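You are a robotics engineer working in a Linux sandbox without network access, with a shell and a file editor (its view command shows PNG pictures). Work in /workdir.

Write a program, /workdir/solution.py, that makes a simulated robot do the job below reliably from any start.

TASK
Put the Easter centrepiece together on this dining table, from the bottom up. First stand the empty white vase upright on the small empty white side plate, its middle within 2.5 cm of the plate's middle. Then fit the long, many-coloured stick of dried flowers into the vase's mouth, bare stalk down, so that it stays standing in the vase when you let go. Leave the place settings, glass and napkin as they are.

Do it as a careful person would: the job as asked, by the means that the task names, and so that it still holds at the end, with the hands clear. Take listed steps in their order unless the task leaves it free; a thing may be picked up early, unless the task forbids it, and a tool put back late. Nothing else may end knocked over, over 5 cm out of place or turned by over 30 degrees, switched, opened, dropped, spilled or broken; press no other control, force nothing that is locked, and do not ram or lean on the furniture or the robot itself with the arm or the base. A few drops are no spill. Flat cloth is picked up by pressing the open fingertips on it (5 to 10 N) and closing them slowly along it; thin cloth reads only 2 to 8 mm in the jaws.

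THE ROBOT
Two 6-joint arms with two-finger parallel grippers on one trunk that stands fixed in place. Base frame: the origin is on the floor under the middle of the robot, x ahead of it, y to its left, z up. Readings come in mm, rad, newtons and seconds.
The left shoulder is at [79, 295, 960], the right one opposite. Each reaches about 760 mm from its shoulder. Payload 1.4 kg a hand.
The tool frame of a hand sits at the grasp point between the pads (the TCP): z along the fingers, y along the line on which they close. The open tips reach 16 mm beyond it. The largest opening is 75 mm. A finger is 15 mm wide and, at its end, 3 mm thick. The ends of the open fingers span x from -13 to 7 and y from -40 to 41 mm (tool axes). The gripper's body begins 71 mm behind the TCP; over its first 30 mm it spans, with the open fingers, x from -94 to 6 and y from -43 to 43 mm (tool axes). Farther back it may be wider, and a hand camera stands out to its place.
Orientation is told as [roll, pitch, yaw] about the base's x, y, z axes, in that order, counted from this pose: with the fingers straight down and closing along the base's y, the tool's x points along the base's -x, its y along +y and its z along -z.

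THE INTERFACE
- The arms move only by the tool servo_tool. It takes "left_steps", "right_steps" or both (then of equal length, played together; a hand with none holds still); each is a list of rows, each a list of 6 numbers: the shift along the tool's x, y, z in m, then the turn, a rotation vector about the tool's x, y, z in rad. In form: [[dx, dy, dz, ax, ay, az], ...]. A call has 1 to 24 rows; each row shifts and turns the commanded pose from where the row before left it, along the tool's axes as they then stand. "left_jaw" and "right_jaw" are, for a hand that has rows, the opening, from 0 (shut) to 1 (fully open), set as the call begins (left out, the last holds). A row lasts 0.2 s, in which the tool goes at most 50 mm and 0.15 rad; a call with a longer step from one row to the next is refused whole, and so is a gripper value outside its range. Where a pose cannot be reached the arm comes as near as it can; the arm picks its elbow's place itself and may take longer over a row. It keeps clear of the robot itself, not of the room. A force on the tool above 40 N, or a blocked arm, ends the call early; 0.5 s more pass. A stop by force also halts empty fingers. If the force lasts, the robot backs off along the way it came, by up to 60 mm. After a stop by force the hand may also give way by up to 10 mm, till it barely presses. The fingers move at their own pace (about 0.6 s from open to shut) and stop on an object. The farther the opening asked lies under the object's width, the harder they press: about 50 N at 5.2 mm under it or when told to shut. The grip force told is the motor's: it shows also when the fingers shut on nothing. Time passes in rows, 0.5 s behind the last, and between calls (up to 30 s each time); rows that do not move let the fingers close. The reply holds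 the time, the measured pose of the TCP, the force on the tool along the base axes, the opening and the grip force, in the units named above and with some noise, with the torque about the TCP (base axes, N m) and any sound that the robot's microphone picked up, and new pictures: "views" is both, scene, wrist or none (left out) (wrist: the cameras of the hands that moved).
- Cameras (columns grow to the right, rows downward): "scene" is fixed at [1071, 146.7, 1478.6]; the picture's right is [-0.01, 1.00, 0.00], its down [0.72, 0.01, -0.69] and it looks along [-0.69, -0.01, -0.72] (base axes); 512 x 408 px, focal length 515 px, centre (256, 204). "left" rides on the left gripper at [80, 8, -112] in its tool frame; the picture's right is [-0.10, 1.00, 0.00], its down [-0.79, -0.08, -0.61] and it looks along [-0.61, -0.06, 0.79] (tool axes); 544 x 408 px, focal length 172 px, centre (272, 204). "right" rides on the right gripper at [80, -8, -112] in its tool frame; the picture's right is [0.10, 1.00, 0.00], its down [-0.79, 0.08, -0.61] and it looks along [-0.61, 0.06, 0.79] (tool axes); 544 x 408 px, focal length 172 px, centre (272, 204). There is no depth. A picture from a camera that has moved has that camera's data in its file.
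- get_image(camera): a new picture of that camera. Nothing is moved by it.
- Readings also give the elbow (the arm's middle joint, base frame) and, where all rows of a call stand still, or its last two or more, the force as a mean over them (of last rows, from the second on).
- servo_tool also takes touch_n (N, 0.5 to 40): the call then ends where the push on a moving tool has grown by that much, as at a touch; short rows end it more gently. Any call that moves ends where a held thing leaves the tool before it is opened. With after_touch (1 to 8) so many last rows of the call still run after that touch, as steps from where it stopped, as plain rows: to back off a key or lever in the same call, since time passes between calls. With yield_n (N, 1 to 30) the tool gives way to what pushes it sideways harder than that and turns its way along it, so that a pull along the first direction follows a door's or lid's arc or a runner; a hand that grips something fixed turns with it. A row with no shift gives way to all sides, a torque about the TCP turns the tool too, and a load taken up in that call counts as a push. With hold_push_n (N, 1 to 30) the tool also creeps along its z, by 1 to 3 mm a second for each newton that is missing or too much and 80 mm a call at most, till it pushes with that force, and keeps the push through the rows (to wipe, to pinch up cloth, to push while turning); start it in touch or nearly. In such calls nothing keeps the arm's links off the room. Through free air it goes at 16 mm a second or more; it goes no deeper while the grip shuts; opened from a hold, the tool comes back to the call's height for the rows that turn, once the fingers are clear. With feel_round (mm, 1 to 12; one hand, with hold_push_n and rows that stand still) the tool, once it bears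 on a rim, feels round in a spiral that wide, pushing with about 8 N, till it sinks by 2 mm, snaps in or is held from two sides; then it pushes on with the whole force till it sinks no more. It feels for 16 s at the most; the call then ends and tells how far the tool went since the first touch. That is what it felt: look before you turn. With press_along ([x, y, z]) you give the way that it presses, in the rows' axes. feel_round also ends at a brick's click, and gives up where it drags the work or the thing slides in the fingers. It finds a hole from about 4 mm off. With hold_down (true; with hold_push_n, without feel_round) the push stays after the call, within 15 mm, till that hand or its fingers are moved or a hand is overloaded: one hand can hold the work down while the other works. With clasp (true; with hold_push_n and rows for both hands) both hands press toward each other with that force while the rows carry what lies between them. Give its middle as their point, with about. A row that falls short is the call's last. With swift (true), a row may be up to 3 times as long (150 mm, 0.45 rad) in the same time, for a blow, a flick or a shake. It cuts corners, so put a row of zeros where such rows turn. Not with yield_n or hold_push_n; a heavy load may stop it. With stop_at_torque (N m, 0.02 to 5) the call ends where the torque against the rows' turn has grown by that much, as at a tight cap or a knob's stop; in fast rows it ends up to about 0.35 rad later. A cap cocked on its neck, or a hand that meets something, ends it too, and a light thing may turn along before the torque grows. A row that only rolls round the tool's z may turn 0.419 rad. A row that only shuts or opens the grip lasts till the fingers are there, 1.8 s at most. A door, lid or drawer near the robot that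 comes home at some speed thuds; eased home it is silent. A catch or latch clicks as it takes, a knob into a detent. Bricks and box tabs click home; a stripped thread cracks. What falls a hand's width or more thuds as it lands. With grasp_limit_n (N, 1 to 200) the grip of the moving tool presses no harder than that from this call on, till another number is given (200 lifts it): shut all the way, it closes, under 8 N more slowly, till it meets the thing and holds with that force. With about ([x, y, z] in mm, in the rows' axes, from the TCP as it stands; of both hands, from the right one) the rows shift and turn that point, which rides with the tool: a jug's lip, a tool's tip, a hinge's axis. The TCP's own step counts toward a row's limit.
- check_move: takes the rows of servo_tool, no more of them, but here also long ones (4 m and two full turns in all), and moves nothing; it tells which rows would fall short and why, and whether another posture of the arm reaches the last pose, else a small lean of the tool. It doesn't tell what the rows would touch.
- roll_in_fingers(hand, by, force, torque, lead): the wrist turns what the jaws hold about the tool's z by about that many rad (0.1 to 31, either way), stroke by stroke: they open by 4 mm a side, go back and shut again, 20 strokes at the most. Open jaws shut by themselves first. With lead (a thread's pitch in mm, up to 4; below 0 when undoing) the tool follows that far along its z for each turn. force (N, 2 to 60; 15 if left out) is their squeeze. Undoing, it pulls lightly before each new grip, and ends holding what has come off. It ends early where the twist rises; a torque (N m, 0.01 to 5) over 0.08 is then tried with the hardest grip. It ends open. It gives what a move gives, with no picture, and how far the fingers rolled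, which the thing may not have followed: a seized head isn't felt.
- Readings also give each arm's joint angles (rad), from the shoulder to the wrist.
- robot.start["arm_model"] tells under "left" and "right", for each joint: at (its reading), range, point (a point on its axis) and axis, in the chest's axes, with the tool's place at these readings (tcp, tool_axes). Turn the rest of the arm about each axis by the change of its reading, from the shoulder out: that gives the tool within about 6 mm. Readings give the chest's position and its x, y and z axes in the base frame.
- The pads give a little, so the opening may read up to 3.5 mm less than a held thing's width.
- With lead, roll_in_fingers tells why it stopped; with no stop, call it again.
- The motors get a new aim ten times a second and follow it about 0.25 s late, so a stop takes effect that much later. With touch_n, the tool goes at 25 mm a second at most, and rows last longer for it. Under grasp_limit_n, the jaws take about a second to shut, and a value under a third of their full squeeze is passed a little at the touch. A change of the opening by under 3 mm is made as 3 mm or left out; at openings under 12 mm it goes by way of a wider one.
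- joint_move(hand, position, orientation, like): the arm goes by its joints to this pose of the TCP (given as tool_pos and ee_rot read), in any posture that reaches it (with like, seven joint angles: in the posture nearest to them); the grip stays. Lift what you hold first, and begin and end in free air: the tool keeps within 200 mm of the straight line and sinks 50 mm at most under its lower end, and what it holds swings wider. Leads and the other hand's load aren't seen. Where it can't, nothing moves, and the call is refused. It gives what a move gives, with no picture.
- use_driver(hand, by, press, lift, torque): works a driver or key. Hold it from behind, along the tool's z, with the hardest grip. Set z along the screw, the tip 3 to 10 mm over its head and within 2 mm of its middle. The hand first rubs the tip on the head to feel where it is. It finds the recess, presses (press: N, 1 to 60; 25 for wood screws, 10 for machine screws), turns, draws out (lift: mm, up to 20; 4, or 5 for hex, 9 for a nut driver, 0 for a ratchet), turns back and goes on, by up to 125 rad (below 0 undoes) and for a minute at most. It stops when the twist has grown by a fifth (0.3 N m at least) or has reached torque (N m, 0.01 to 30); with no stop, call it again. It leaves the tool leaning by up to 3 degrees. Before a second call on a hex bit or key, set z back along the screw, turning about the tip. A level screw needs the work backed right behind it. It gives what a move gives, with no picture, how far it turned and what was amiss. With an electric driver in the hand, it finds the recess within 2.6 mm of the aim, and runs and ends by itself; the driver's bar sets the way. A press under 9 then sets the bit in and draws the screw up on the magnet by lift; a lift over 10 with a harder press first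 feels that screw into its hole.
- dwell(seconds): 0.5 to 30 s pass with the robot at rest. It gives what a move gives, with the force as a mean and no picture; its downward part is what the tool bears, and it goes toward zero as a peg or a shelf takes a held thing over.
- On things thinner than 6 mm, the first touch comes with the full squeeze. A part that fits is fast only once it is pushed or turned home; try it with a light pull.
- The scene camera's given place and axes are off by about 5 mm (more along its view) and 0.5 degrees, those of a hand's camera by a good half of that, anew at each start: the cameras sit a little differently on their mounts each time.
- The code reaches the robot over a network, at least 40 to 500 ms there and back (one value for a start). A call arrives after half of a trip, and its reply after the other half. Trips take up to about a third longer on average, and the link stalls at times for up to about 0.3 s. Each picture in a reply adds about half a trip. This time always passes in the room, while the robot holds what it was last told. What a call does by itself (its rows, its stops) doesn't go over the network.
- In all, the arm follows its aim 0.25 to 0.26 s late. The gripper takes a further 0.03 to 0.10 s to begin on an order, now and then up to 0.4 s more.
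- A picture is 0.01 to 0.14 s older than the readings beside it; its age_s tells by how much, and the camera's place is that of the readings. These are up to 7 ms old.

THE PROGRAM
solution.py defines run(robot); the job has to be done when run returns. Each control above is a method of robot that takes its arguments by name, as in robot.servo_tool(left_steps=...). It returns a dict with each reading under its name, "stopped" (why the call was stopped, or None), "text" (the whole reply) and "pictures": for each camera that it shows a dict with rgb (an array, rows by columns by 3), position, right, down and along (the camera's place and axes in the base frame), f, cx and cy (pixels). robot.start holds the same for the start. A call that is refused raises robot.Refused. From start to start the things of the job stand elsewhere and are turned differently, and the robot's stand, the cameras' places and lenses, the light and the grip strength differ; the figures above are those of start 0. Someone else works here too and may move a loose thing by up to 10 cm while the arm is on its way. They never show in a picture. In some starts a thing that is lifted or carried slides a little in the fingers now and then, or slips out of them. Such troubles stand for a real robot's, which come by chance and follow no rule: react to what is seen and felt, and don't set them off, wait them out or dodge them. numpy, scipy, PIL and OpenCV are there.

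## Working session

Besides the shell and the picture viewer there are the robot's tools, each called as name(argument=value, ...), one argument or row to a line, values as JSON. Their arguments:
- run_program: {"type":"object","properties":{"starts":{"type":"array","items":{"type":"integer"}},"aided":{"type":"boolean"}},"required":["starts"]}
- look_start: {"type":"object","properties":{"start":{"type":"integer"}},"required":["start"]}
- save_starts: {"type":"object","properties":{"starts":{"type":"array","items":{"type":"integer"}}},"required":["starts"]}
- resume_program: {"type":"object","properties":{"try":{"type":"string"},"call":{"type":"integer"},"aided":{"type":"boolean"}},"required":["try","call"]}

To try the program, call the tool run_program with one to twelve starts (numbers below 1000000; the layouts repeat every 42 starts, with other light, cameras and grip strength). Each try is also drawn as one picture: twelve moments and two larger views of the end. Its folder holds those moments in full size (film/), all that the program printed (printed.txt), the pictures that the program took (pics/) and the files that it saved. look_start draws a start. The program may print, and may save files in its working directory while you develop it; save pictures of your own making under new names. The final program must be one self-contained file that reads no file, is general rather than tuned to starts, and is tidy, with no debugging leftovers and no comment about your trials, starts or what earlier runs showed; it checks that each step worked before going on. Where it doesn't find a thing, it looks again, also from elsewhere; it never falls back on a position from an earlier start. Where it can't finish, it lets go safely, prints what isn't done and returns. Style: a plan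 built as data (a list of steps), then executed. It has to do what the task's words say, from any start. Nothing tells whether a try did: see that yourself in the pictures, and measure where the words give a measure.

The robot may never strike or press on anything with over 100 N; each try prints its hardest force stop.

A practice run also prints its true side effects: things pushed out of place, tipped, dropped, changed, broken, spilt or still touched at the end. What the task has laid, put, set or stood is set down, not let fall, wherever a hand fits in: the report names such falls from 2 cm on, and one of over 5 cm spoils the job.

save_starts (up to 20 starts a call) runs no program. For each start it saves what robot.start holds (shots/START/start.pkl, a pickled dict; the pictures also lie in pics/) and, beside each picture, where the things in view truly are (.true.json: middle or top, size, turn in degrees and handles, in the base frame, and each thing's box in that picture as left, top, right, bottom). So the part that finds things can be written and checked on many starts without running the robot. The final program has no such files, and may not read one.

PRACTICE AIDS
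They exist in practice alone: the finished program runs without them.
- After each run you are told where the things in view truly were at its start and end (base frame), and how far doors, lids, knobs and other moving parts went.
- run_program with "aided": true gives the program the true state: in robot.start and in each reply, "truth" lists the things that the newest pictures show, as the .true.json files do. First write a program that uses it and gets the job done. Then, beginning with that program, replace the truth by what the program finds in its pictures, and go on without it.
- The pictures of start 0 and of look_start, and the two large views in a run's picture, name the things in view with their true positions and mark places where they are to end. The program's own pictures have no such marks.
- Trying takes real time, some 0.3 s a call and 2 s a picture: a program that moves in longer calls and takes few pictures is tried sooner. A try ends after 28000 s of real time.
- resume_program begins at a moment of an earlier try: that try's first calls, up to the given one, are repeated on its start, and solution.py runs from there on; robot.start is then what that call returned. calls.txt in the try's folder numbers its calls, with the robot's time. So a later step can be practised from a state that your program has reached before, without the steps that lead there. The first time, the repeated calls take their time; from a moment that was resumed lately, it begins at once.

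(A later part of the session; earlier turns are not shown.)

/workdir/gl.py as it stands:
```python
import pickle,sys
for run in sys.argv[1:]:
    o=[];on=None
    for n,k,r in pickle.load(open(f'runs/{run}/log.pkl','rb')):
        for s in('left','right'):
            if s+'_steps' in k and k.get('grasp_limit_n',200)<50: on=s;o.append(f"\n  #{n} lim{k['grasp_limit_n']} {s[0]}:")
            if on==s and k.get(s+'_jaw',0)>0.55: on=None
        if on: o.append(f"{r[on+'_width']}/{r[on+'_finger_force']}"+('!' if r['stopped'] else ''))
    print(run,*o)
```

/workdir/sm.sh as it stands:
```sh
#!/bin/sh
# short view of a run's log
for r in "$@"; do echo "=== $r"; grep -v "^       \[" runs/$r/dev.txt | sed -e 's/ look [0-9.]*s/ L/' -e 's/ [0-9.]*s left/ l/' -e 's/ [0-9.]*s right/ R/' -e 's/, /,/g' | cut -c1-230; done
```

```bash
cd /workdir && ./sm.sh 042_start101 | cut -c1-220; python3 gl.py 042_start3; ./sm.sh 042_start3 | grep -E "HELD|SETB"
```

```text
=== 042_start101
#1 t=1 L plate 0.79 [484,-61,768] err [-4,3,0] | stick 0.71 [425,14,776] err [-4,2,0] | vase 0.65 [626,173,820] err [-7,3,0] 
#4 t=15 L plate 0.88 [484,-58,768] err [-4,6,0] | stick 0.70 [425,17,776] err [-4,5,0] | vase 0.69 [626,177,820] err [-7,7,0] 
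#4 t=15 survey [398,33] 142 0.26 [0.16] [374.0,45.0,837.0] [[419,321,1036],[380,-315,943]]
#6 t=25 L plate 0.88 [484,-58,768] err [-4,6,0] | stick 0.72 [425,18,776] err [-4,6,0] | vase 0.65 [627,176,820] err [-6,6,0] 
#8 t=30 L plate 0.89 [484,-58,768] err [-4,6,0] | stick 0.73 [425,18,776] err [-4,6,0] | vase 0.58 [627,177,820] err [-6,7,0] 
#10 t=36 straddle l tcp [625,130,856] miss [0,-1,0] q [-0.32,0.96,1.04,0.41,0.05,0.06] w 52.0 g 0.1 F [-8.3,2.7,-1.1]
       hold [71,45,66] [-0.67,0.0,-0.74] tilt 42
#12 t=39 close_on l tcp [628,133,859] miss [3,2,2] q [-0.31,0.96,1.04,0.41,0.06,0.06] w 7.8 g 56.8 F [-0.9,-0.5,2.8]
#15 t=44 L plate 0.88 [484,-58,768] err [-4,6,0] | stick 0.74 [425,18,776] err [-4,6,0] 
       HELD [0.53 0.46 0.52] [ 0.04 -0.06 -0.02] [-2. -0.  6. -1.  1. -1.] depth 21 w 7.0 tilt 3 [614,179,841] err [-6,6,0] 3 [777.0,905.0]
#15 t=44 lift_vase l tcp [607,136,882] miss [-7,2,-12] q [-0.32,0.89,1.05,0.52,0.05,0.06] w 7.0 g 56.8 F [2.7,-1.1,-5.1]
   SETBACK stopped in row 15 (left hand): the held thing left the tool; the commanded pose is now the measured one
#23 t=59 back_out l tcp [476,2,1031] miss [0,1,-2] q [-0.66,0.57,1.02,0.82,0.14,0.07] w 51.9 g 0.1 F [-0.7,1.3,-3.4]
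#24 t=60 L plate 0.82 [484,-58,768] err [-4,6,0] | stick 0.58 [409,25,776] err [-5,6,0] MISSING {'vase': [0.3,0.33,0.28]}
#27 t=71 L plate 0.80 [483,-57,768] err [-5,7,0] | stick 0.59 [409,25,776] err [-5,6,0] MISSING {'vase': [0.3,0.3,0.13]}
#30 t=85 L plate 0.73 [484,-58,768] err [-4,6,0] | stick 0.51 [410,25,776] err [-4,6,0] | vase 0.43 [523,51,820] err [-4,13,-9] 
#30 t=85 survey [398,33] 142 0.26 [0.16] [369.0,48.0,837.0] [[274,253,1055],[370,-300,1064]]
#32 t=94 L plate 0.76 [485,-58,768] err [-3,6,0] | stick 0.55 [410,25,776] err [-4,6,0] MISSING {'vase': [0.26,0.19,0.18]}
   SETBACK the vase is no longer where it was
#35 t=101 back_out R tcp [518,-11,1044] miss [2,1,-3] q [0.56,0.56,0.95,0.91,0.07,0.08] w 52.0 g 0.1 F [-0.5,0.2,-2.2]
#36 t=102 L plate 0.76 [485,-58,768] err [-3,6,0] | stick 0.55 [410,25,776] err [-4,6,0] MISSING {'vase': [0.26,0.24,0.18]}
#38 t=111 L plate 0.81 [485,-58,768] err [-3,6,0] | stick 0.59 [410,25,776] err [-4,6,0] MISSING {'vase': [0.3,0.34,0.16]}
#41 t=124 L plate 0.80 [485,-57,768] err [-3,7,0] | stick 0.56 [411,25,776] err [-3,6,0] | vase 0.43 [523,51,820] err [-4,13,-9] 
#41 t=124 survey [398,33] 142 0.26 [0.16] [369.0,48.0,837.0] [[407,335,1033],[367,-297,1057]]
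#43 t=133 L plate 0.74 [485,-58,768] err [-3,6,0] | stick 0.55 [411,26,776] err [-3,7,0] MISSING {'vase': [0.29,0.17,0.13]}
   SETBACK the vase is no longer where it was
#46 t=140 back_out R tcp [518,-12,1042] miss [2,-1,-4] q [0.56,0.56,0.93,0.93,0.07,0.08] w 52.0 g 0.1 F [3.3,2.9,0.4]
#47 t=141 L plate 0.75 [485,-58,768] err [-3,6,0] | stick 0.55 [411,26,776] err [-3,7,0] MISSING {'vase': [0.25,0.25,0.32]}
#49 t=150 L plate 0.81 [485,-57,768] err [-3,7,0] | stick 0.61 [411,25,776] err [-3,6,0] MISSING {'vase': [0.3,0.32,0.13]}
#52 t=164 L plate 0.81 [485,-58,768] err [-3,6,0] | stick 0.54 [411,24,776] err [-3,5,0] MISSING {'vase': [0.29,0.37,0.12]}
#56 t=184 L plate 0.64 [485,-58,768] err [-3,6,0] | stick 0.52 [411,23,776] err [-3,4,0] MISSING {'vase': [0.3,0.31,0.07]}
#59 t=195 L plate 0.76 [486,-57,768] err [-2,7,0] | stick 0.55 [411,25,776] err [-3,6,0] MISSING {'vase': [0.22,0.25,0.27]}
#62 t=208 L plate 0.78 [486,-58,768] err [-2,6,0] | stick 0.61 [411,24,776] err [-3,5,0] MISSING {'vase': [0.25,0.24,0.21]}
042_start3 
  #40 lim1.5 l: 29.5/2.0 29.5/1.9 29.5/1.6 29.5/1.9 29.5/1.2 29.4/1.7 
  #62 lim1.5 l: 29.4/1.9 29.4/2.3 29.4/1.9 29.4/1.1 29.4/1.6 29.5/1.8 
  #84 lim1.5 l: 26.6/2.2 26.6/2.2 26.6/1.7 26.5/1.8 26.4/1.6 26.4/0.7 
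  #106 lim2.5 l: 26.2/4.6 26.2/5.2 26.2/4.6 26.2/5.4 26.2/5.3 26.2/5.6 26.2/4.8 26.2/4.8 26.2/5.3 26.2/4.7 26.2/4.8 26.2/4.3 26.2/4.6 26.2/4.7 26.2/4.8 26.3/5.1
       HELD [0.6  0.48 0.31] [ 0.02 -0.06 -0.12] [-2. -1.  3. -2. -3. -2.] depth 18 w 9.1 tilt 6 [711,253,841] err [-2,-5,0] 6 [773.0,908.0]
       HELD [0.6  0.43 0.45] [-0.01 -0.07  0.04] [-1.  0. -1.  6.  3. -3.] depth 20 w 7.2 tilt 4 [531,-31,858] err [-1,-5,-1] 5 [793.0,925.0]
       HELD [0.69 0.27 0.44] [-0.  0.  0.] [-0.  0.  5. -3.  1. -0.] s 191 w 26.2 tilt 89 [619,204,870] err [-3,-5,-4] 1 [857.0,891.0]
       HELD [0.42 0.12 0.47] [ 0. -0.  0.] [ 1. -1.  1. -8. -4.  2.] s 191 w 26.2 tilt 12 [493,-27,1095] err [0,-5,0] 98 [915.0,1274.0]
       HELD [0.4  0.15 0.43] [-0.    0.   -0.01] [ 0. -0.  1. -9. -5.  1.] s 191 w 26.2 tilt 18 [491,-22,1004] err [1,-6,-1] 102 [828.0,1182.0]
```

View /workdir/runs/042_start101/film.png

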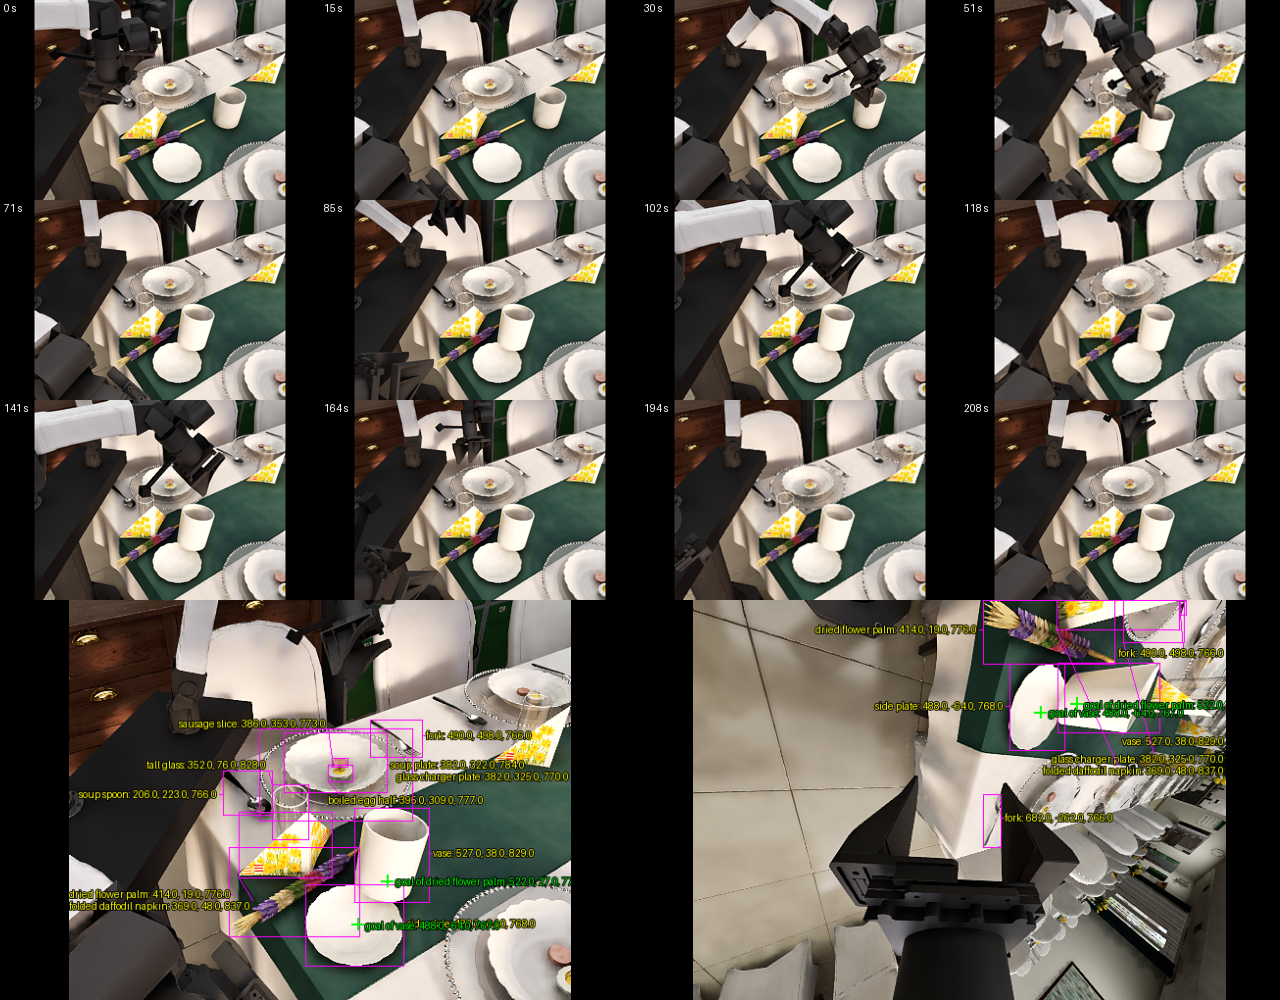

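```bash
cd /workdir && wc -l src/*.py && cat src/a_head.py src/b_kinematics.py
```

```text
  122 src/a_head.py
   63 src/b_kinematics.py
  337 src/c_vision.py
  146 src/d_rig.py
  154 src/e_motion.py
  340 src/f_planning.py
  396 src/g_job.py
 1558 total
"""Easter centrepiece: the vase goes on the side plate, then the flower stick into the vase.

Things are found by fitting their known shapes to the pictures. One hand works
while the other holds its camera on the plate as a second view. Lengths are in
mm and angles in rad, in the base frame unless a name says otherwise.
"""
from collections import namedtuple

import cv2
import numpy as np
from scipy.spatial.transform import Rotation

UP = np.array([0.0, 0.0, 1.0])

# ---------------------------------------------------------------- the things

TABLE = 760.0
SETTINGS_TOP = TABLE + 45
VASE_RADIUS, VASE_FOOT, VASE_BORE, VASE_HEIGHT, VASE_FLOOR = 52.1, 47.3, 46.8, 120.0, 6.0
VASE_WEIGHT = 2.8
PLATE_RADIUS, PLATE_HEIGHT, PLATE_WELL = 76.6, 16.0, 4.0
STICK_LENGTH, STICK_RADIUS, STICK_BALANCE = 358.0, 15.5, 205.0
# From the stalk's tip on: colour, start, end, radius within the petals' tips.
STICK_BANDS = (("straw", 0, 113, 4.5), ("purple", 113, 179, 11.7), ("magenta", 179, 212, 11.7),
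               ("leaf", 212, 242, 11), ("straw", 242, 274, 11), ("purple", 274, 306, 10.3),
               ("straw", 306, 353, 7.5))
# The napkin is a standing V; its x runs from the fold into the V, where the glass stands.
NAPKIN_HEIGHT, NAPKIN_WING = 155.0, (73.0, 98.0)
GLASS_OFFSET, GLASS_RADIUS, GLASS_HEIGHT = 75.0, 33.0, 135.0

Vase = namedtuple("Vase", "foot axis")
Stick = namedtuple("Stick", "tip along")
Napkin = namedtuple("Napkin", "fold heading")


class Setback(Exception):
    """A step did not go as planned; the job looks again and starts it anew."""


class DeadEnd(Exception):
    """The hands are empty and clear, and there is no way to go on."""


# ------------------------------------------------------------------ geometry

def unit(v):
    return v / np.maximum(np.linalg.norm(v, axis=-1, keepdims=True), 1e-9)


def length(v):
    return np.linalg.norm(v, axis=-1)


def dot(a, b):
    return (a * b).sum(-1, keepdims=True)


def vector(x, y, z):
    return np.stack(np.broadcast_arrays(x, y, z), -1).astype(float)


def heading(angle):
    return vector(np.cos(angle), np.sin(angle), 0)


def bearing(v):
    return np.arctan2(v[..., 1], v[..., 0])


def turn(axis, angle):
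    """Rotation matrices about the x (0), y (1) or z (2) axis."""
    angle = np.asarray(angle, float)
    i, j = (axis + 1) % 3, (axis + 2) % 3
    m = np.zeros(angle.shape + (3, 3))
    m[..., axis, axis] = 1
    m[..., i, i] = m[..., j, j] = np.cos(angle)
    m[..., j, i], m[..., i, j] = np.sin(angle), -np.sin(angle)
    return m


def spin(rotvec):
    return Rotation.from_rotvec(rotvec).as_matrix()


def rotvec_of(matrix):
    return Rotation.from_matrix(matrix).as_rotvec()


def swing(a, b):
    """The shortest rotation that takes direction a to direction b."""
    axis = np.cross(a, b)
    return spin(unit(axis) * np.arctan2(length(axis), a @ b))


def apply(matrix, v):
    return (matrix @ v[..., None])[..., 0]


def grid(*axes):
    """Every combination of the given values, one flat array for each axis."""
    return [a.ravel() for a in np.meshgrid(*axes, indexing="ij")]


def degrees(start, stop, step):
    return np.radians(np.arange(start, stop + 1e-6, step))


def maximise(score, centre, spread, rounds=6, samples=200):
    """Cross-entropy search; score(points, progress) rates many points at once."""
    rng = np.random.default_rng(0)
    best = centre = np.array(centre, float)
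    factor = np.diag(np.array(spread, float))
    floor = 1e-4 * factor @ factor + 1e-12 * np.eye(len(centre))
    for k in range(rounds):
        points = centre + rng.standard_normal((samples, len(centre))) @ factor.T
        points[0], points[1] = centre, best
        values = score(points, k / (rounds - 1))
        elite = points[np.argsort(-values)[:samples // 8]]
        best, offsets, centre = elite[0], elite - centre, elite.mean(0)
        factor = np.linalg.cholesky(0.8 * offsets.T @ offsets / len(elite) + 0.2 * factor @ factor.T + floor)
    return best, float(values.max())



# ---------------------------------------------------------------- kinematics

BASES = {"left": np.array([60.0, 300.0, 960.0]), "right": np.array([60.0, -300.0, 960.0])}
FINGERS_DOWN = np.diag([-1.0, 1.0, -1.0])
SHOULDER, UPPER_ARM, FOREARM, WRIST = 20.0, 264.0, np.hypot(245, 60), 74.0
ELBOW_BEND = np.arctan2(245, 60) - np.pi / 2
WRIST_TO_TCP = np.array([44.0, 0.0, 166.3])
# The elbow is kept a little short of straight.
JOINT_LOW = np.array([-2.5, -1.536, 0.4, -1.536, -1.536, -2.059])
JOINT_HIGH = np.array([2.5, 2.059, 3.054, 1.536, 1.536, 2.059])

Pose = namedtuple("Pose", "position rotation")


def inverse(base, pose):
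    """The joint angles for each pose; one that is out of reach gets a straight elbow."""
    wrist = pose.position - pose.rotation @ WRIST_TO_TCP - base
    pan = bearing(wrist)
    m = turn(2, -pan) @ pose.rotation @ FINGERS_DOWN
    pitch = np.arctan2(m[..., 0, 2], m[..., 2, 2])
    out = length(wrist[..., :2]) - SHOULDER + WRIST * np.sin(pitch)
    up = wrist[..., 2] + WRIST * np.cos(pitch)
    span = np.hypot(out, up)
    bend = np.arccos(np.clip((span ** 2 - UPPER_ARM ** 2 - FOREARM ** 2) / (2 * UPPER_ARM * FOREARM), -1, 1))
    shoulder = np.arctan2(out, up) - np.arctan2(FOREARM * np.sin(bend), UPPER_ARM + FOREARM * np.cos(bend))
    elbow = bend - ELBOW_BEND
    return np.stack([pan, shoulder, elbow, pitch - shoulder - elbow + np.pi,
                     np.arcsin(np.clip(-m[..., 1, 2], -1, 1)), np.arctan2(m[..., 1, 0], m[..., 1, 1])], -1)


def joint_margin(joints):
    """The least angle to a limit; the last bend of the elbow adds little reach, so it counts for less."""
    return np.minimum((joints - JOINT_LOW) * [1, 1, 0.22, 1, 1, 1], JOINT_HIGH - joints).min(-1)


def within_limits(joints):
    return np.clip(joints, JOINT_LOW - [0, 0, 0.1, 0, 0, 0], JOINT_HIGH)


def skeleton(base, joints):
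    """The places of shoulder, elbow, the forearm's end and the wrist, and the tool's pose."""
    pan, shoulder, elbow, flex, side, roll = np.moveaxis(joints, -1, 0)
    places = [base + SHOULDER * heading(pan)]
    for size, lean in ((UPPER_ARM, shoulder), (FOREARM, shoulder + elbow + ELBOW_BEND),
                       (WRIST, shoulder + elbow + flex)):
        places.append(places[-1] + size * vector(np.sin(lean) * np.cos(pan), np.sin(lean) * np.sin(pan), np.cos(lean)))
    rotation = turn(2, pan) @ turn(1, shoulder + elbow + flex - np.pi) @ turn(0, side) @ turn(2, roll) @ FINGERS_DOWN
    return places, Pose(places[-1] + rotation @ WRIST_TO_TCP, rotation)


def forward(base, joints):
    return skeleton(base, joints)[1]


def in_base(pose, points):
    return pose.position[..., None, :] + points @ np.swapaxes(pose.rotation, -1, -2)


def carried(pose, held):
    """A thing that is given in the tool's frame, in the base frame."""
    return type(held)(pose.position + apply(pose.rotation, held[0]), apply(pose.rotation, held[1]))
```

```bash
cd /workdir && cat src/c_vision.py
```

```text
# -------------------------------------------------------------------- vision

EDGE_BINS = 12
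UNSEEN = 0.25
# Colour name: hue range in degrees, least saturation, least brightness.
COLOURS = {"runner": (135, 195, 0.18, 10), "purple": (240, 300, 0.2, 25), "magenta": (320, 358, 0.42, 25),
           "leaf": (65, 120, 0.35, 15), "straw": (26, 56, 0.24, 55), "daffodil": (25, 56, 0.62, 45)}

# The straight edges of a finger's outline as its hand's camera sees it, in the tool frame; y counts from the pad.
FINGER_EDGES = np.array([[[-45.5, 2.2, -29.8], [-7.5, -0.1, 11.1]], [[7.2, 2.6, 12.2], [7, 6.8, -10.2]],
                         [[7, 8.7, -16.2], [7.2, 19.4, -42.1]]])

Eye = namedtuple("Eye", "position axes")


def ramp(x, low, high):
    return np.clip((x - low) / (high - low), 0, 1)


def in_camera(eye, points):
    return (points - eye.position[:, None]) @ eye.axes.transpose(0, 2, 1)


class View:
    """A picture as colour maps and directed edges, with the camera that took it."""

    def __init__(self, camera, shot, joints=None):
        self.camera, self.joints = camera, joints
        self.told = self.eye = Eye(np.array([shot["position"]], float),
                                   np.array([[shot["right"], shot["down"], shot["along"]]], float))
        self.focal, self.centre = float(shot["f"]), np.array([shot["cx"], shot["cy"]], float) - 0.5
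        image = self.white_balanced(np.asarray(shot["rgb"], np.float32)[..., :3])
        self.height, self.width = image.shape[:2]
        hue, saturation, value = cv2.split(cv2.cvtColor(cv2.GaussianBlur(image, (0, 0), 0.8), cv2.COLOR_RGB2HSV))
        self.maps = {name: ramp(hue, low - 5, low + 5) * ramp(hue, high + 5, high - 5)
                     * ramp(saturation, least - 0.05, least + 0.05) * ramp(value, 0.8 * dim, 1.2 * dim)
                     for name, (low, high, least, dim) in COLOURS.items()}
        self.maps["pale"] = ramp(saturation, 0.28, 0.18) * ramp(value, 55, 80)
        self.maps["dark"] = ramp(value, 60, 35) * (1 - self.maps["runner"])
        self.maps["light"] = image[..., 1]
        robot = (value < 55) & (saturation * value < 9)
        self.hidden = cv2.dilate(cv2.morphologyEx(robot.astype(np.uint8), cv2.MORPH_OPEN, np.ones((7, 7))),
                                 np.ones((5, 5))) > 0
        self.edges = self.edge_distances(image.mean(2))
        self.blurred = {}

    @staticmethod
    def white_balanced(image):
        brightness, top = image.mean(2), image.max(2)
        greyish = (np.ptp(image, axis=2) < 0.3 * top) & (top < 250) & (top > 5)
        if greyish.sum() < 100:
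            return image
        white = np.median(image[greyish & (brightness >= np.percentile(brightness[greyish], 70))], axis=0)
        return image * (200 / white)

    def edge_distances(self, grey):
        """For each way that an edge can brighten: the distance to the nearest such edge of something pale."""
        smooth = cv2.GaussianBlur(grey, (0, 0), 0.9)
        dx, dy = (cv2.Sobel(smooth, cv2.CV_32F, *order) for order in ((1, 0), (0, 1)))
        edges = cv2.Canny((4 * dx).astype(np.int16), (4 * dy).astype(np.int16), 60, 130, L2gradient=True) > 0
        edges &= (cv2.dilate(self.maps["pale"], np.ones((5, 5))) > 0.5) & ~self.hidden
        way = np.arctan2(dy, dx)
        return np.array([cv2.distanceTransform((~(edges & (np.cos(way - a) > 0.9))).astype(np.uint8), cv2.DIST_L2, 5)
                         for a in np.arange(EDGE_BINS) * 2 * np.pi / EDGE_BINS])

    def project(self, eye, points):
        local = in_camera(eye, points)
        return self.centre + self.focal * local[..., :2] / np.maximum(local[..., 2:], 1e-3)

    def on_level(self, pixels, z):
        """Where the rays through these pixels meet a level plane."""
        (position,), (axes,) = self.eye
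        rays = np.c_[(pixels - self.centre) / self.focal, np.ones(len(pixels))] @ axes
        return position + rays * ((z - position[2]) / np.minimum(rays[:, 2:], -1e-3))

    def indices(self, pixels):
        column = np.clip(pixels[..., 0] + 0.5, 0, self.width - 1).astype(np.intp)
        row = np.clip(pixels[..., 1] + 0.5, 0, self.height - 1).astype(np.intp)
        return row, column, (column > 0) & (column < self.width - 1) & (row > 0) & (row < self.height - 1)

    def colour(self, name, pixels, blur):
        blur = max(0.5, round(2 * blur) / 2)
        if (name, blur) not in self.blurred:
            self.blurred[name, blur] = cv2.GaussianBlur(self.maps[name], (0, 0), blur)
        flat = np.clip(pixels, -50, 5000).reshape(len(pixels), -1, 2).astype(np.float32)
        return cv2.remap(self.blurred[name, blur], flat, None, cv2.INTER_LINEAR).reshape(pixels.shape[:-1])

    def trace(self, eye, line, blur, darker=0.0):
        """How well each piece of a line lies on an edge that is brighter on its left."""
        pixels = self.project(eye, line)
        step = np.diff(pixels, axis=1)
        row, column, inside = self.indices(pixels[:, 1:] - step / 2)
        way = np.rint(np.arctan2(-step[..., 0], step[..., 1]) * (EDGE_BINS / 2 / np.pi)).astype(np.intp)
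        fit = 1 / (1 + (self.edges[way % EDGE_BINS, row, column] / blur) ** 2)
        if darker:
            other = self.edges[(way + EDGE_BINS // 2) % EDGE_BINS, row, column]
            fit = np.maximum(fit, darker / (1 + (other / blur) ** 2))
        return np.where(inside & ~self.hidden[row, column], fit, UNSEEN)


def circle(centre, front, side, radius, angles):
    return centre[:, None] + radius * (np.cos(angles)[..., None] * front[:, None]
                                       + np.sin(angles)[..., None] * side[:, None])


def vase_fit(view, eye, vase, blur):
    """Rates upright or leaning vases by the two edges of the rim, the outline and the pale body."""
    foot, axis = np.broadcast_arrays(*vase, eye.position)[:2]
    to_eye = eye.position - foot
    level = to_eye - axis * dot(to_eye, axis)
    front = unit(level)
    side = np.cross(axis, front)
    mouth, whole = foot + VASE_HEIGHT * axis, np.linspace(0, 2 * np.pi, 29)
    half = np.arccos(np.clip(VASE_RADIUS / np.maximum(length(level), 1), 0, 1))[:, None]
    low, high = (circle(centre, front, side, radius, half * np.array([-1, 1]))
                 for centre, radius in ((foot, VASE_FOOT), (mouth, VASE_RADIUS)))
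    flanks = low[:, :, None] + np.linspace(0.08, 0.97, 10)[:, None] * (high - low)[:, :, None]
    base = circle(foot + 4 * axis, front, side, VASE_FOOT, 0.9 * half * np.linspace(-1, 1, 13))
    edges = np.concatenate([
        view.trace(eye, circle(mouth, front, side, VASE_RADIUS, whole), blur, 0.6),
        view.trace(eye, circle(mouth, front, side, VASE_BORE, -whole), blur),
        view.trace(eye, flanks[:, 0, ::-1], blur, 0.7),
        view.trace(eye, flanks[:, 1], blur, 0.7),
        view.trace(eye, base, blur, 0.7)], axis=1)
    body = np.concatenate([circle(foot + z * axis, front, side, VASE_RADIUS, 0.6 * half * np.linspace(-1, 1, 4))
                           for z in (20, 60, 100)], axis=1)
    return edges.mean(1) - 0.5 * view.colour("runner", view.project(eye, body), 1).mean(1)


def plate_fit(view, eye, centre, blur):
    """Rates side plates by their outline and their plain pale face."""
    centre = np.broadcast_arrays(centre, eye.position)[0] + PLATE_HEIGHT * UP
    front, side, whole = np.eye(3)[:1], np.eye(3)[1:2], np.linspace(0, 2 * np.pi, 49)
    outline = view.trace(eye, circle(centre, front, side, PLATE_RADIUS, whole), blur + 0.5)
    face, around = (view.project(eye, circle(centre, front, side, PLATE_RADIUS + gap, whole[::3])) for gap in (-12, 8))
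    return (0.8 * outline.mean(1) - 0.5 * view.colour("runner", face, 1).mean(1)
            + 0.2 * view.colour("runner", around, 1).mean(1))


def stick_fit(view, eye, stick, blur):
    """Rates sticks by each band's colour on them against that colour beside them; from the head's end, petals look dark."""
    tip, along = np.broadcast_arrays(*stick, eye.position)[:2]
    to_eye = eye.position - tip
    front = unit(to_eye - along * dot(to_eye, along))
    side = np.cross(along, front)
    end_on = 0.7 * ramp(dot(unit(to_eye - STICK_BALANCE * along), along), 0.5, 0.75)[..., None] * (along[:, 2:, None] > 0.5)
    total = weights = 0
    for name, start, end, radius in STICK_BANDS:
        count = int((end - start) / 7)
        places = start + (np.arange(count) + 0.5) * (end - start) / count
        across = np.array([[0.65, -0.75], [1, 0], [0.65, 0.75], [0, -1 - 5 / radius], [0, 1 + 5 / radius]]) * radius
        section = across[:, :1] * front[:, None] + across[:, 1:] * side[:, None]
        points = (tip[:, None] + places[:, None] * along[:, None])[:, :, None] + section[:, None]
        pixels = view.project(eye, points.reshape(len(tip), -1, 3)).reshape(len(tip), count, 5, 2)
        seen = view.colour(name, pixels, blur)
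        if start and end_on.any():
            seen = np.maximum(seen, end_on * view.colour("dark", pixels, blur))
        weight = 0.6 if name == "straw" else 1.0
        total = total + weight * (seen[..., :3].mean(2) - seen[..., 3:].mean(2)).sum(1)
        weights += weight * count
    return total / weights


def napkin_fit(view, eye, napkin, blur):
    """Rates standing napkins by the daffodils on their wings and the runner around their feet."""
    fold, inward = napkin.fold[:, None], heading(napkin.heading)[:, None]
    across = np.cross(UP, inward)
    wings = [NAPKIN_WING[0] * inward + sign * NAPKIN_WING[1] * across for sign in (-1, 1)]

    def mean(name, places):
        out, up = np.array(places).T[..., None]
        points = np.concatenate([fold + out * wing + up * NAPKIN_HEIGHT * UP for wing in wings], axis=1)
        return view.colour(name, view.project(eye, points), blur).mean(1)

    printed = [(a, b) for a in (0.2, 0.3, 0.4, 0.5, 0.6) for b in (0.12, 0.22, 0.32, 0.42, 0.52) if a + b < 0.86]
    border = [(a, b) for a in np.linspace(0.04, 0.85, 8) for b in (0.04, 0.92 - a)] + [(0.04, b) for b in (0.3, 0.6)]
    outside = [(a, b) for a in np.linspace(0, 1, 8) for b in (-0.07, 1.08 - a)]
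    return (mean("daffodil", printed) - mean("daffodil", outside)
            - 0.7 * mean("runner", border) + 0.5 * mean("runner", outside))


def finger_fit(view, eye, pose, opening, blur):
    """Rates the places of a hand's camera by how much lighter its picture is just outside the fingers' outline."""
    start, end = np.swapaxes(FINGER_EDGES + [0, opening / 2, 0], 0, 1)[:, :, None]
    lines, total = start + np.linspace(0, 1, 12)[:, None] * (end - start), 0
    for sign in (-1, 1):
        pixels = view.project(eye, in_base(pose, lines.reshape(1, -1, 3) * [1, sign, 1])).reshape(-1, *lines.shape[:2], 2)
        outward = sign * blur * unit(pixels[:, :, -1:] - pixels[:, :, :1])[..., ::-1] * [1, -1]
        step = view.colour("light", pixels + outward, 0.6 * blur) - view.colour("light", pixels - outward, 0.6 * blur)
        total = total + (step / np.sqrt(np.abs(step) + 5)).mean((1, 2))
    return total


def blur_at(progress, coarse):
    return coarse ** (1 - progress)


def best_of(rate, seeds, spread, coarse=3.0, keep=3, apart=30.0):
    """Refines the most promising seeds that lie apart; gives (parameters, rating) pairs, best first."""
    values = np.concatenate([rate(seeds[k:k + 2000], coarse) for k in range(0, len(seeds), 2000)])
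    found = []
    for _ in range(keep):
        seed = seeds[values.argmax()]
        found.append(maximise(lambda x, progress: rate(x, blur_at(progress, coarse)), seed, spread,
                              rounds=4 + len(spread)))
        values = np.where(length(seeds[:, :2] - seed[:2]) < apart, -np.inf, values)
        if not np.isfinite(values.max()):
            break
    return sorted(found, key=lambda f: -f[1])


def jointly(fit, views, thing, blur):
    return np.mean([fit(view, view.eye, thing, blur) for view in views], axis=0)


def spots(centre, reach, step):
    offsets = np.arange(-reach, reach + step / 2, step)
    points = np.stack(grid(offsets, offsets), -1)
    return centre[:2] + points[length(points) <= 1.01 * reach]


def tinted_pixels(view, name, count):
    pixels = np.argwhere(view.maps[name] > 0.6)[:, ::-1]
    return pixels[np.linspace(0, len(pixels) - 1, min(count, len(pixels))).astype(int)].astype(float)


def locate_vase(views, centre, reach):
    def vase(x):
        return Vase(vector(x[..., 0], x[..., 1], TABLE), UP)
    x, rating = best_of(lambda x, blur: jointly(vase_fit, views, vase(x), blur), spots(centre, reach, 6), [4, 4])[0]
    return vase(x), rating


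def locate_vase_on_plate(views, centre):
    """Off the plate's middle the vase leans, with one side of its foot on the rising rim."""
    def vase(x):
        axis = unit(vector(x[..., 2], x[..., 3], 1))
        height = TABLE + PLATE_WELL + VASE_FOOT * length(axis[..., :2])
        return Vase(vector(x[..., 0] - VASE_HEIGHT * axis[..., 0], x[..., 1] - VASE_HEIGHT * axis[..., 1], height), axis)
    mouths, leans = spots(centre, 18, 3), spots(np.zeros(2), 0.16, 0.08)
    mouth, lean = grid(np.arange(len(mouths)), np.arange(len(leans)))
    x, rating = best_of(lambda x, blur: jointly(vase_fit, views, vase(x), blur), np.c_[mouths[mouth], leans[lean]],
                        [3, 3, 0.04, 0.04], keep=2, apart=6)[0]
    return vase(x), rating


def locate_plate(views, centre, reach):
    def plate(x):
        return vector(x[..., 0], x[..., 1], TABLE)
    x, rating = best_of(lambda x, blur: jointly(plate_fit, views, plate(x), blur), spots(centre, reach, 7), [4, 4])[0]
    return plate(x), rating


def lying_stick(x):
    """From the place of its point of balance and its heading."""
    along = heading(x[..., 2])
    return Stick(vector(x[..., 0], x[..., 1], TABLE + STICK_RADIUS) - STICK_BALANCE * along, along)


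def lying_seeds(view):
    seeds = [np.zeros((1, 3))]
    for name, start, end, _ in STICK_BANDS[1:4]:
        places = view.on_level(tinted_pixels(view, name, 25), TABLE + 1.5 * STICK_RADIUS)
        index, angle = grid(np.arange(len(places)), degrees(0, 354, 6))
        seeds.append(np.c_[(places[index] + (STICK_BALANCE - (start + end) / 2) * heading(angle))[:, :2], angle])
    return np.concatenate(seeds)


def locate_lying_stick(views):
    x, rating = best_of(lambda x, blur: jointly(stick_fit, views, lying_stick(x), blur),
                        np.concatenate([lying_seeds(view) for view in views]), [6, 6, 0.05], keep=2, apart=15)[0]
    return lying_stick(x), rating


def locate_standing_stick(views, vase):
    def stick(x):
        return Stick(vase.foot + vector(x[..., 0], x[..., 1], VASE_FLOOR), unit(vector(x[..., 2], x[..., 3], 1)))
    azimuth, offset = grid(degrees(0, 355, 5), np.linspace(-38, 22, 9))
    way = heading(azimuth)[:, :2]
    seeds = np.c_[offset[:, None] * way, ((VASE_BORE - STICK_RADIUS - offset) / VASE_HEIGHT)[:, None] * way]
    x, rating = best_of(lambda x, blur: jointly(stick_fit, views, stick(x), blur), seeds, [5, 5, 0.04, 0.04], keep=2)[0]
    return stick(x), rating


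def locate_held(views, side, fit, pose, held, play):
    """Where a thing lies in the tool's frame after it may have swivelled and slid, and how far off the hand is.

    The hand's own camera shows the first; the other two show both together.
    """
    spread = np.r_[0.025, play.swivel / 8, 0.025, play.slide / 5, 1.5, play.slide / 5, 5, 5, 5]

    def moved(x):
        turned = spin(x[..., :3])
        return type(held)(apply(turned, held[0] + x[..., 3:6]), turned @ held[1])

    def ratings(x, blur):
        origin, axis = carried(pose, moved(x))
        return np.array([fit(view, view.eye, type(held)(origin + x[:, 6:] * (view.camera != side), axis), blur)
                         for view in views])

    swivel, slide = grid(np.arange(-play.swivel, play.swivel, 0.03), np.linspace(-play.slide, play.slide, 9))
    seeds = np.c_[np.outer(swivel, [0, 1, 0]), np.outer(slide, held[1]), np.zeros((len(slide), 3))]
    x, _ = best_of(lambda x, blur: ratings(x, blur).mean(0) - 0.006 * np.log1p((x / spread) ** 2).sum(1),
                   seeds, spread * [1, 0.5, 1, 1, 1, 1, 1, 1, 1], coarse=5, keep=2, apart=0.1)[0]
    locate_held.last = np.round(ratings(x[None], 1)[:, 0], 2), np.round(x[:3], 2), np.round(x[3:])
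    return moved(x), x[6:], ratings(x[None], 1).max()


def locate_napkin(views, centre, reach):
    """The standing napkin near a place, or None where the pictures leave it in doubt."""
    def napkin(x):
        return Napkin(vector(x[..., 0], x[..., 1], TABLE), x[..., 2])
    places = np.concatenate([view.on_level(tinted_pixels(view, "daffodil", 100), TABLE + 50) for view in views])
    places = places[length(places[:, :2] - centre[:2]) < reach]
    if not len(places):
        return None
    index, angle, sign = grid(np.arange(0, len(places), 1 + len(places) // 200), degrees(0, 345, 15), [-1, 1])
    wing = NAPKIN_WING[0] * heading(angle) + (sign * NAPKIN_WING[1])[:, None] * heading(angle + np.pi / 2)
    seeds = np.c_[(places[index] - 0.35 * wing)[:, :2], angle]
    (best, rating), *others = best_of(lambda x, blur: jointly(napkin_fit, views, napkin(x), blur + 0.5), seeds,
                                      [10, 10, 0.15], keep=8, apart=30)
    rivals = [value for x, value in others if length(x[:2] - best[:2]) > 30 or np.cos(x[2] - best[2]) < 0.9]
    locate_napkin.last = best, rating, rivals[:1]
    return napkin(best) if rating > 1.12 * max(rivals + [0.12]) else None


def bare_runner(views, points):
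    """Whether some picture shows nothing but the runner under each point."""
    points = (points * [1, 1, 0] + TABLE * UP)[None]
    return np.max([view.colour("runner", view.project(view.eye, points), 1)[0] for view in views], axis=0) > 0.5


def runner_middle(view, plate):
    """The middle of the free runner around the plate: a place well away from the table's edges."""
    places = vector(*spots(plate, 450, 20).T, TABLE)
    return np.vstack([plate, places[bare_runner([view], places)]]).mean(0)
```

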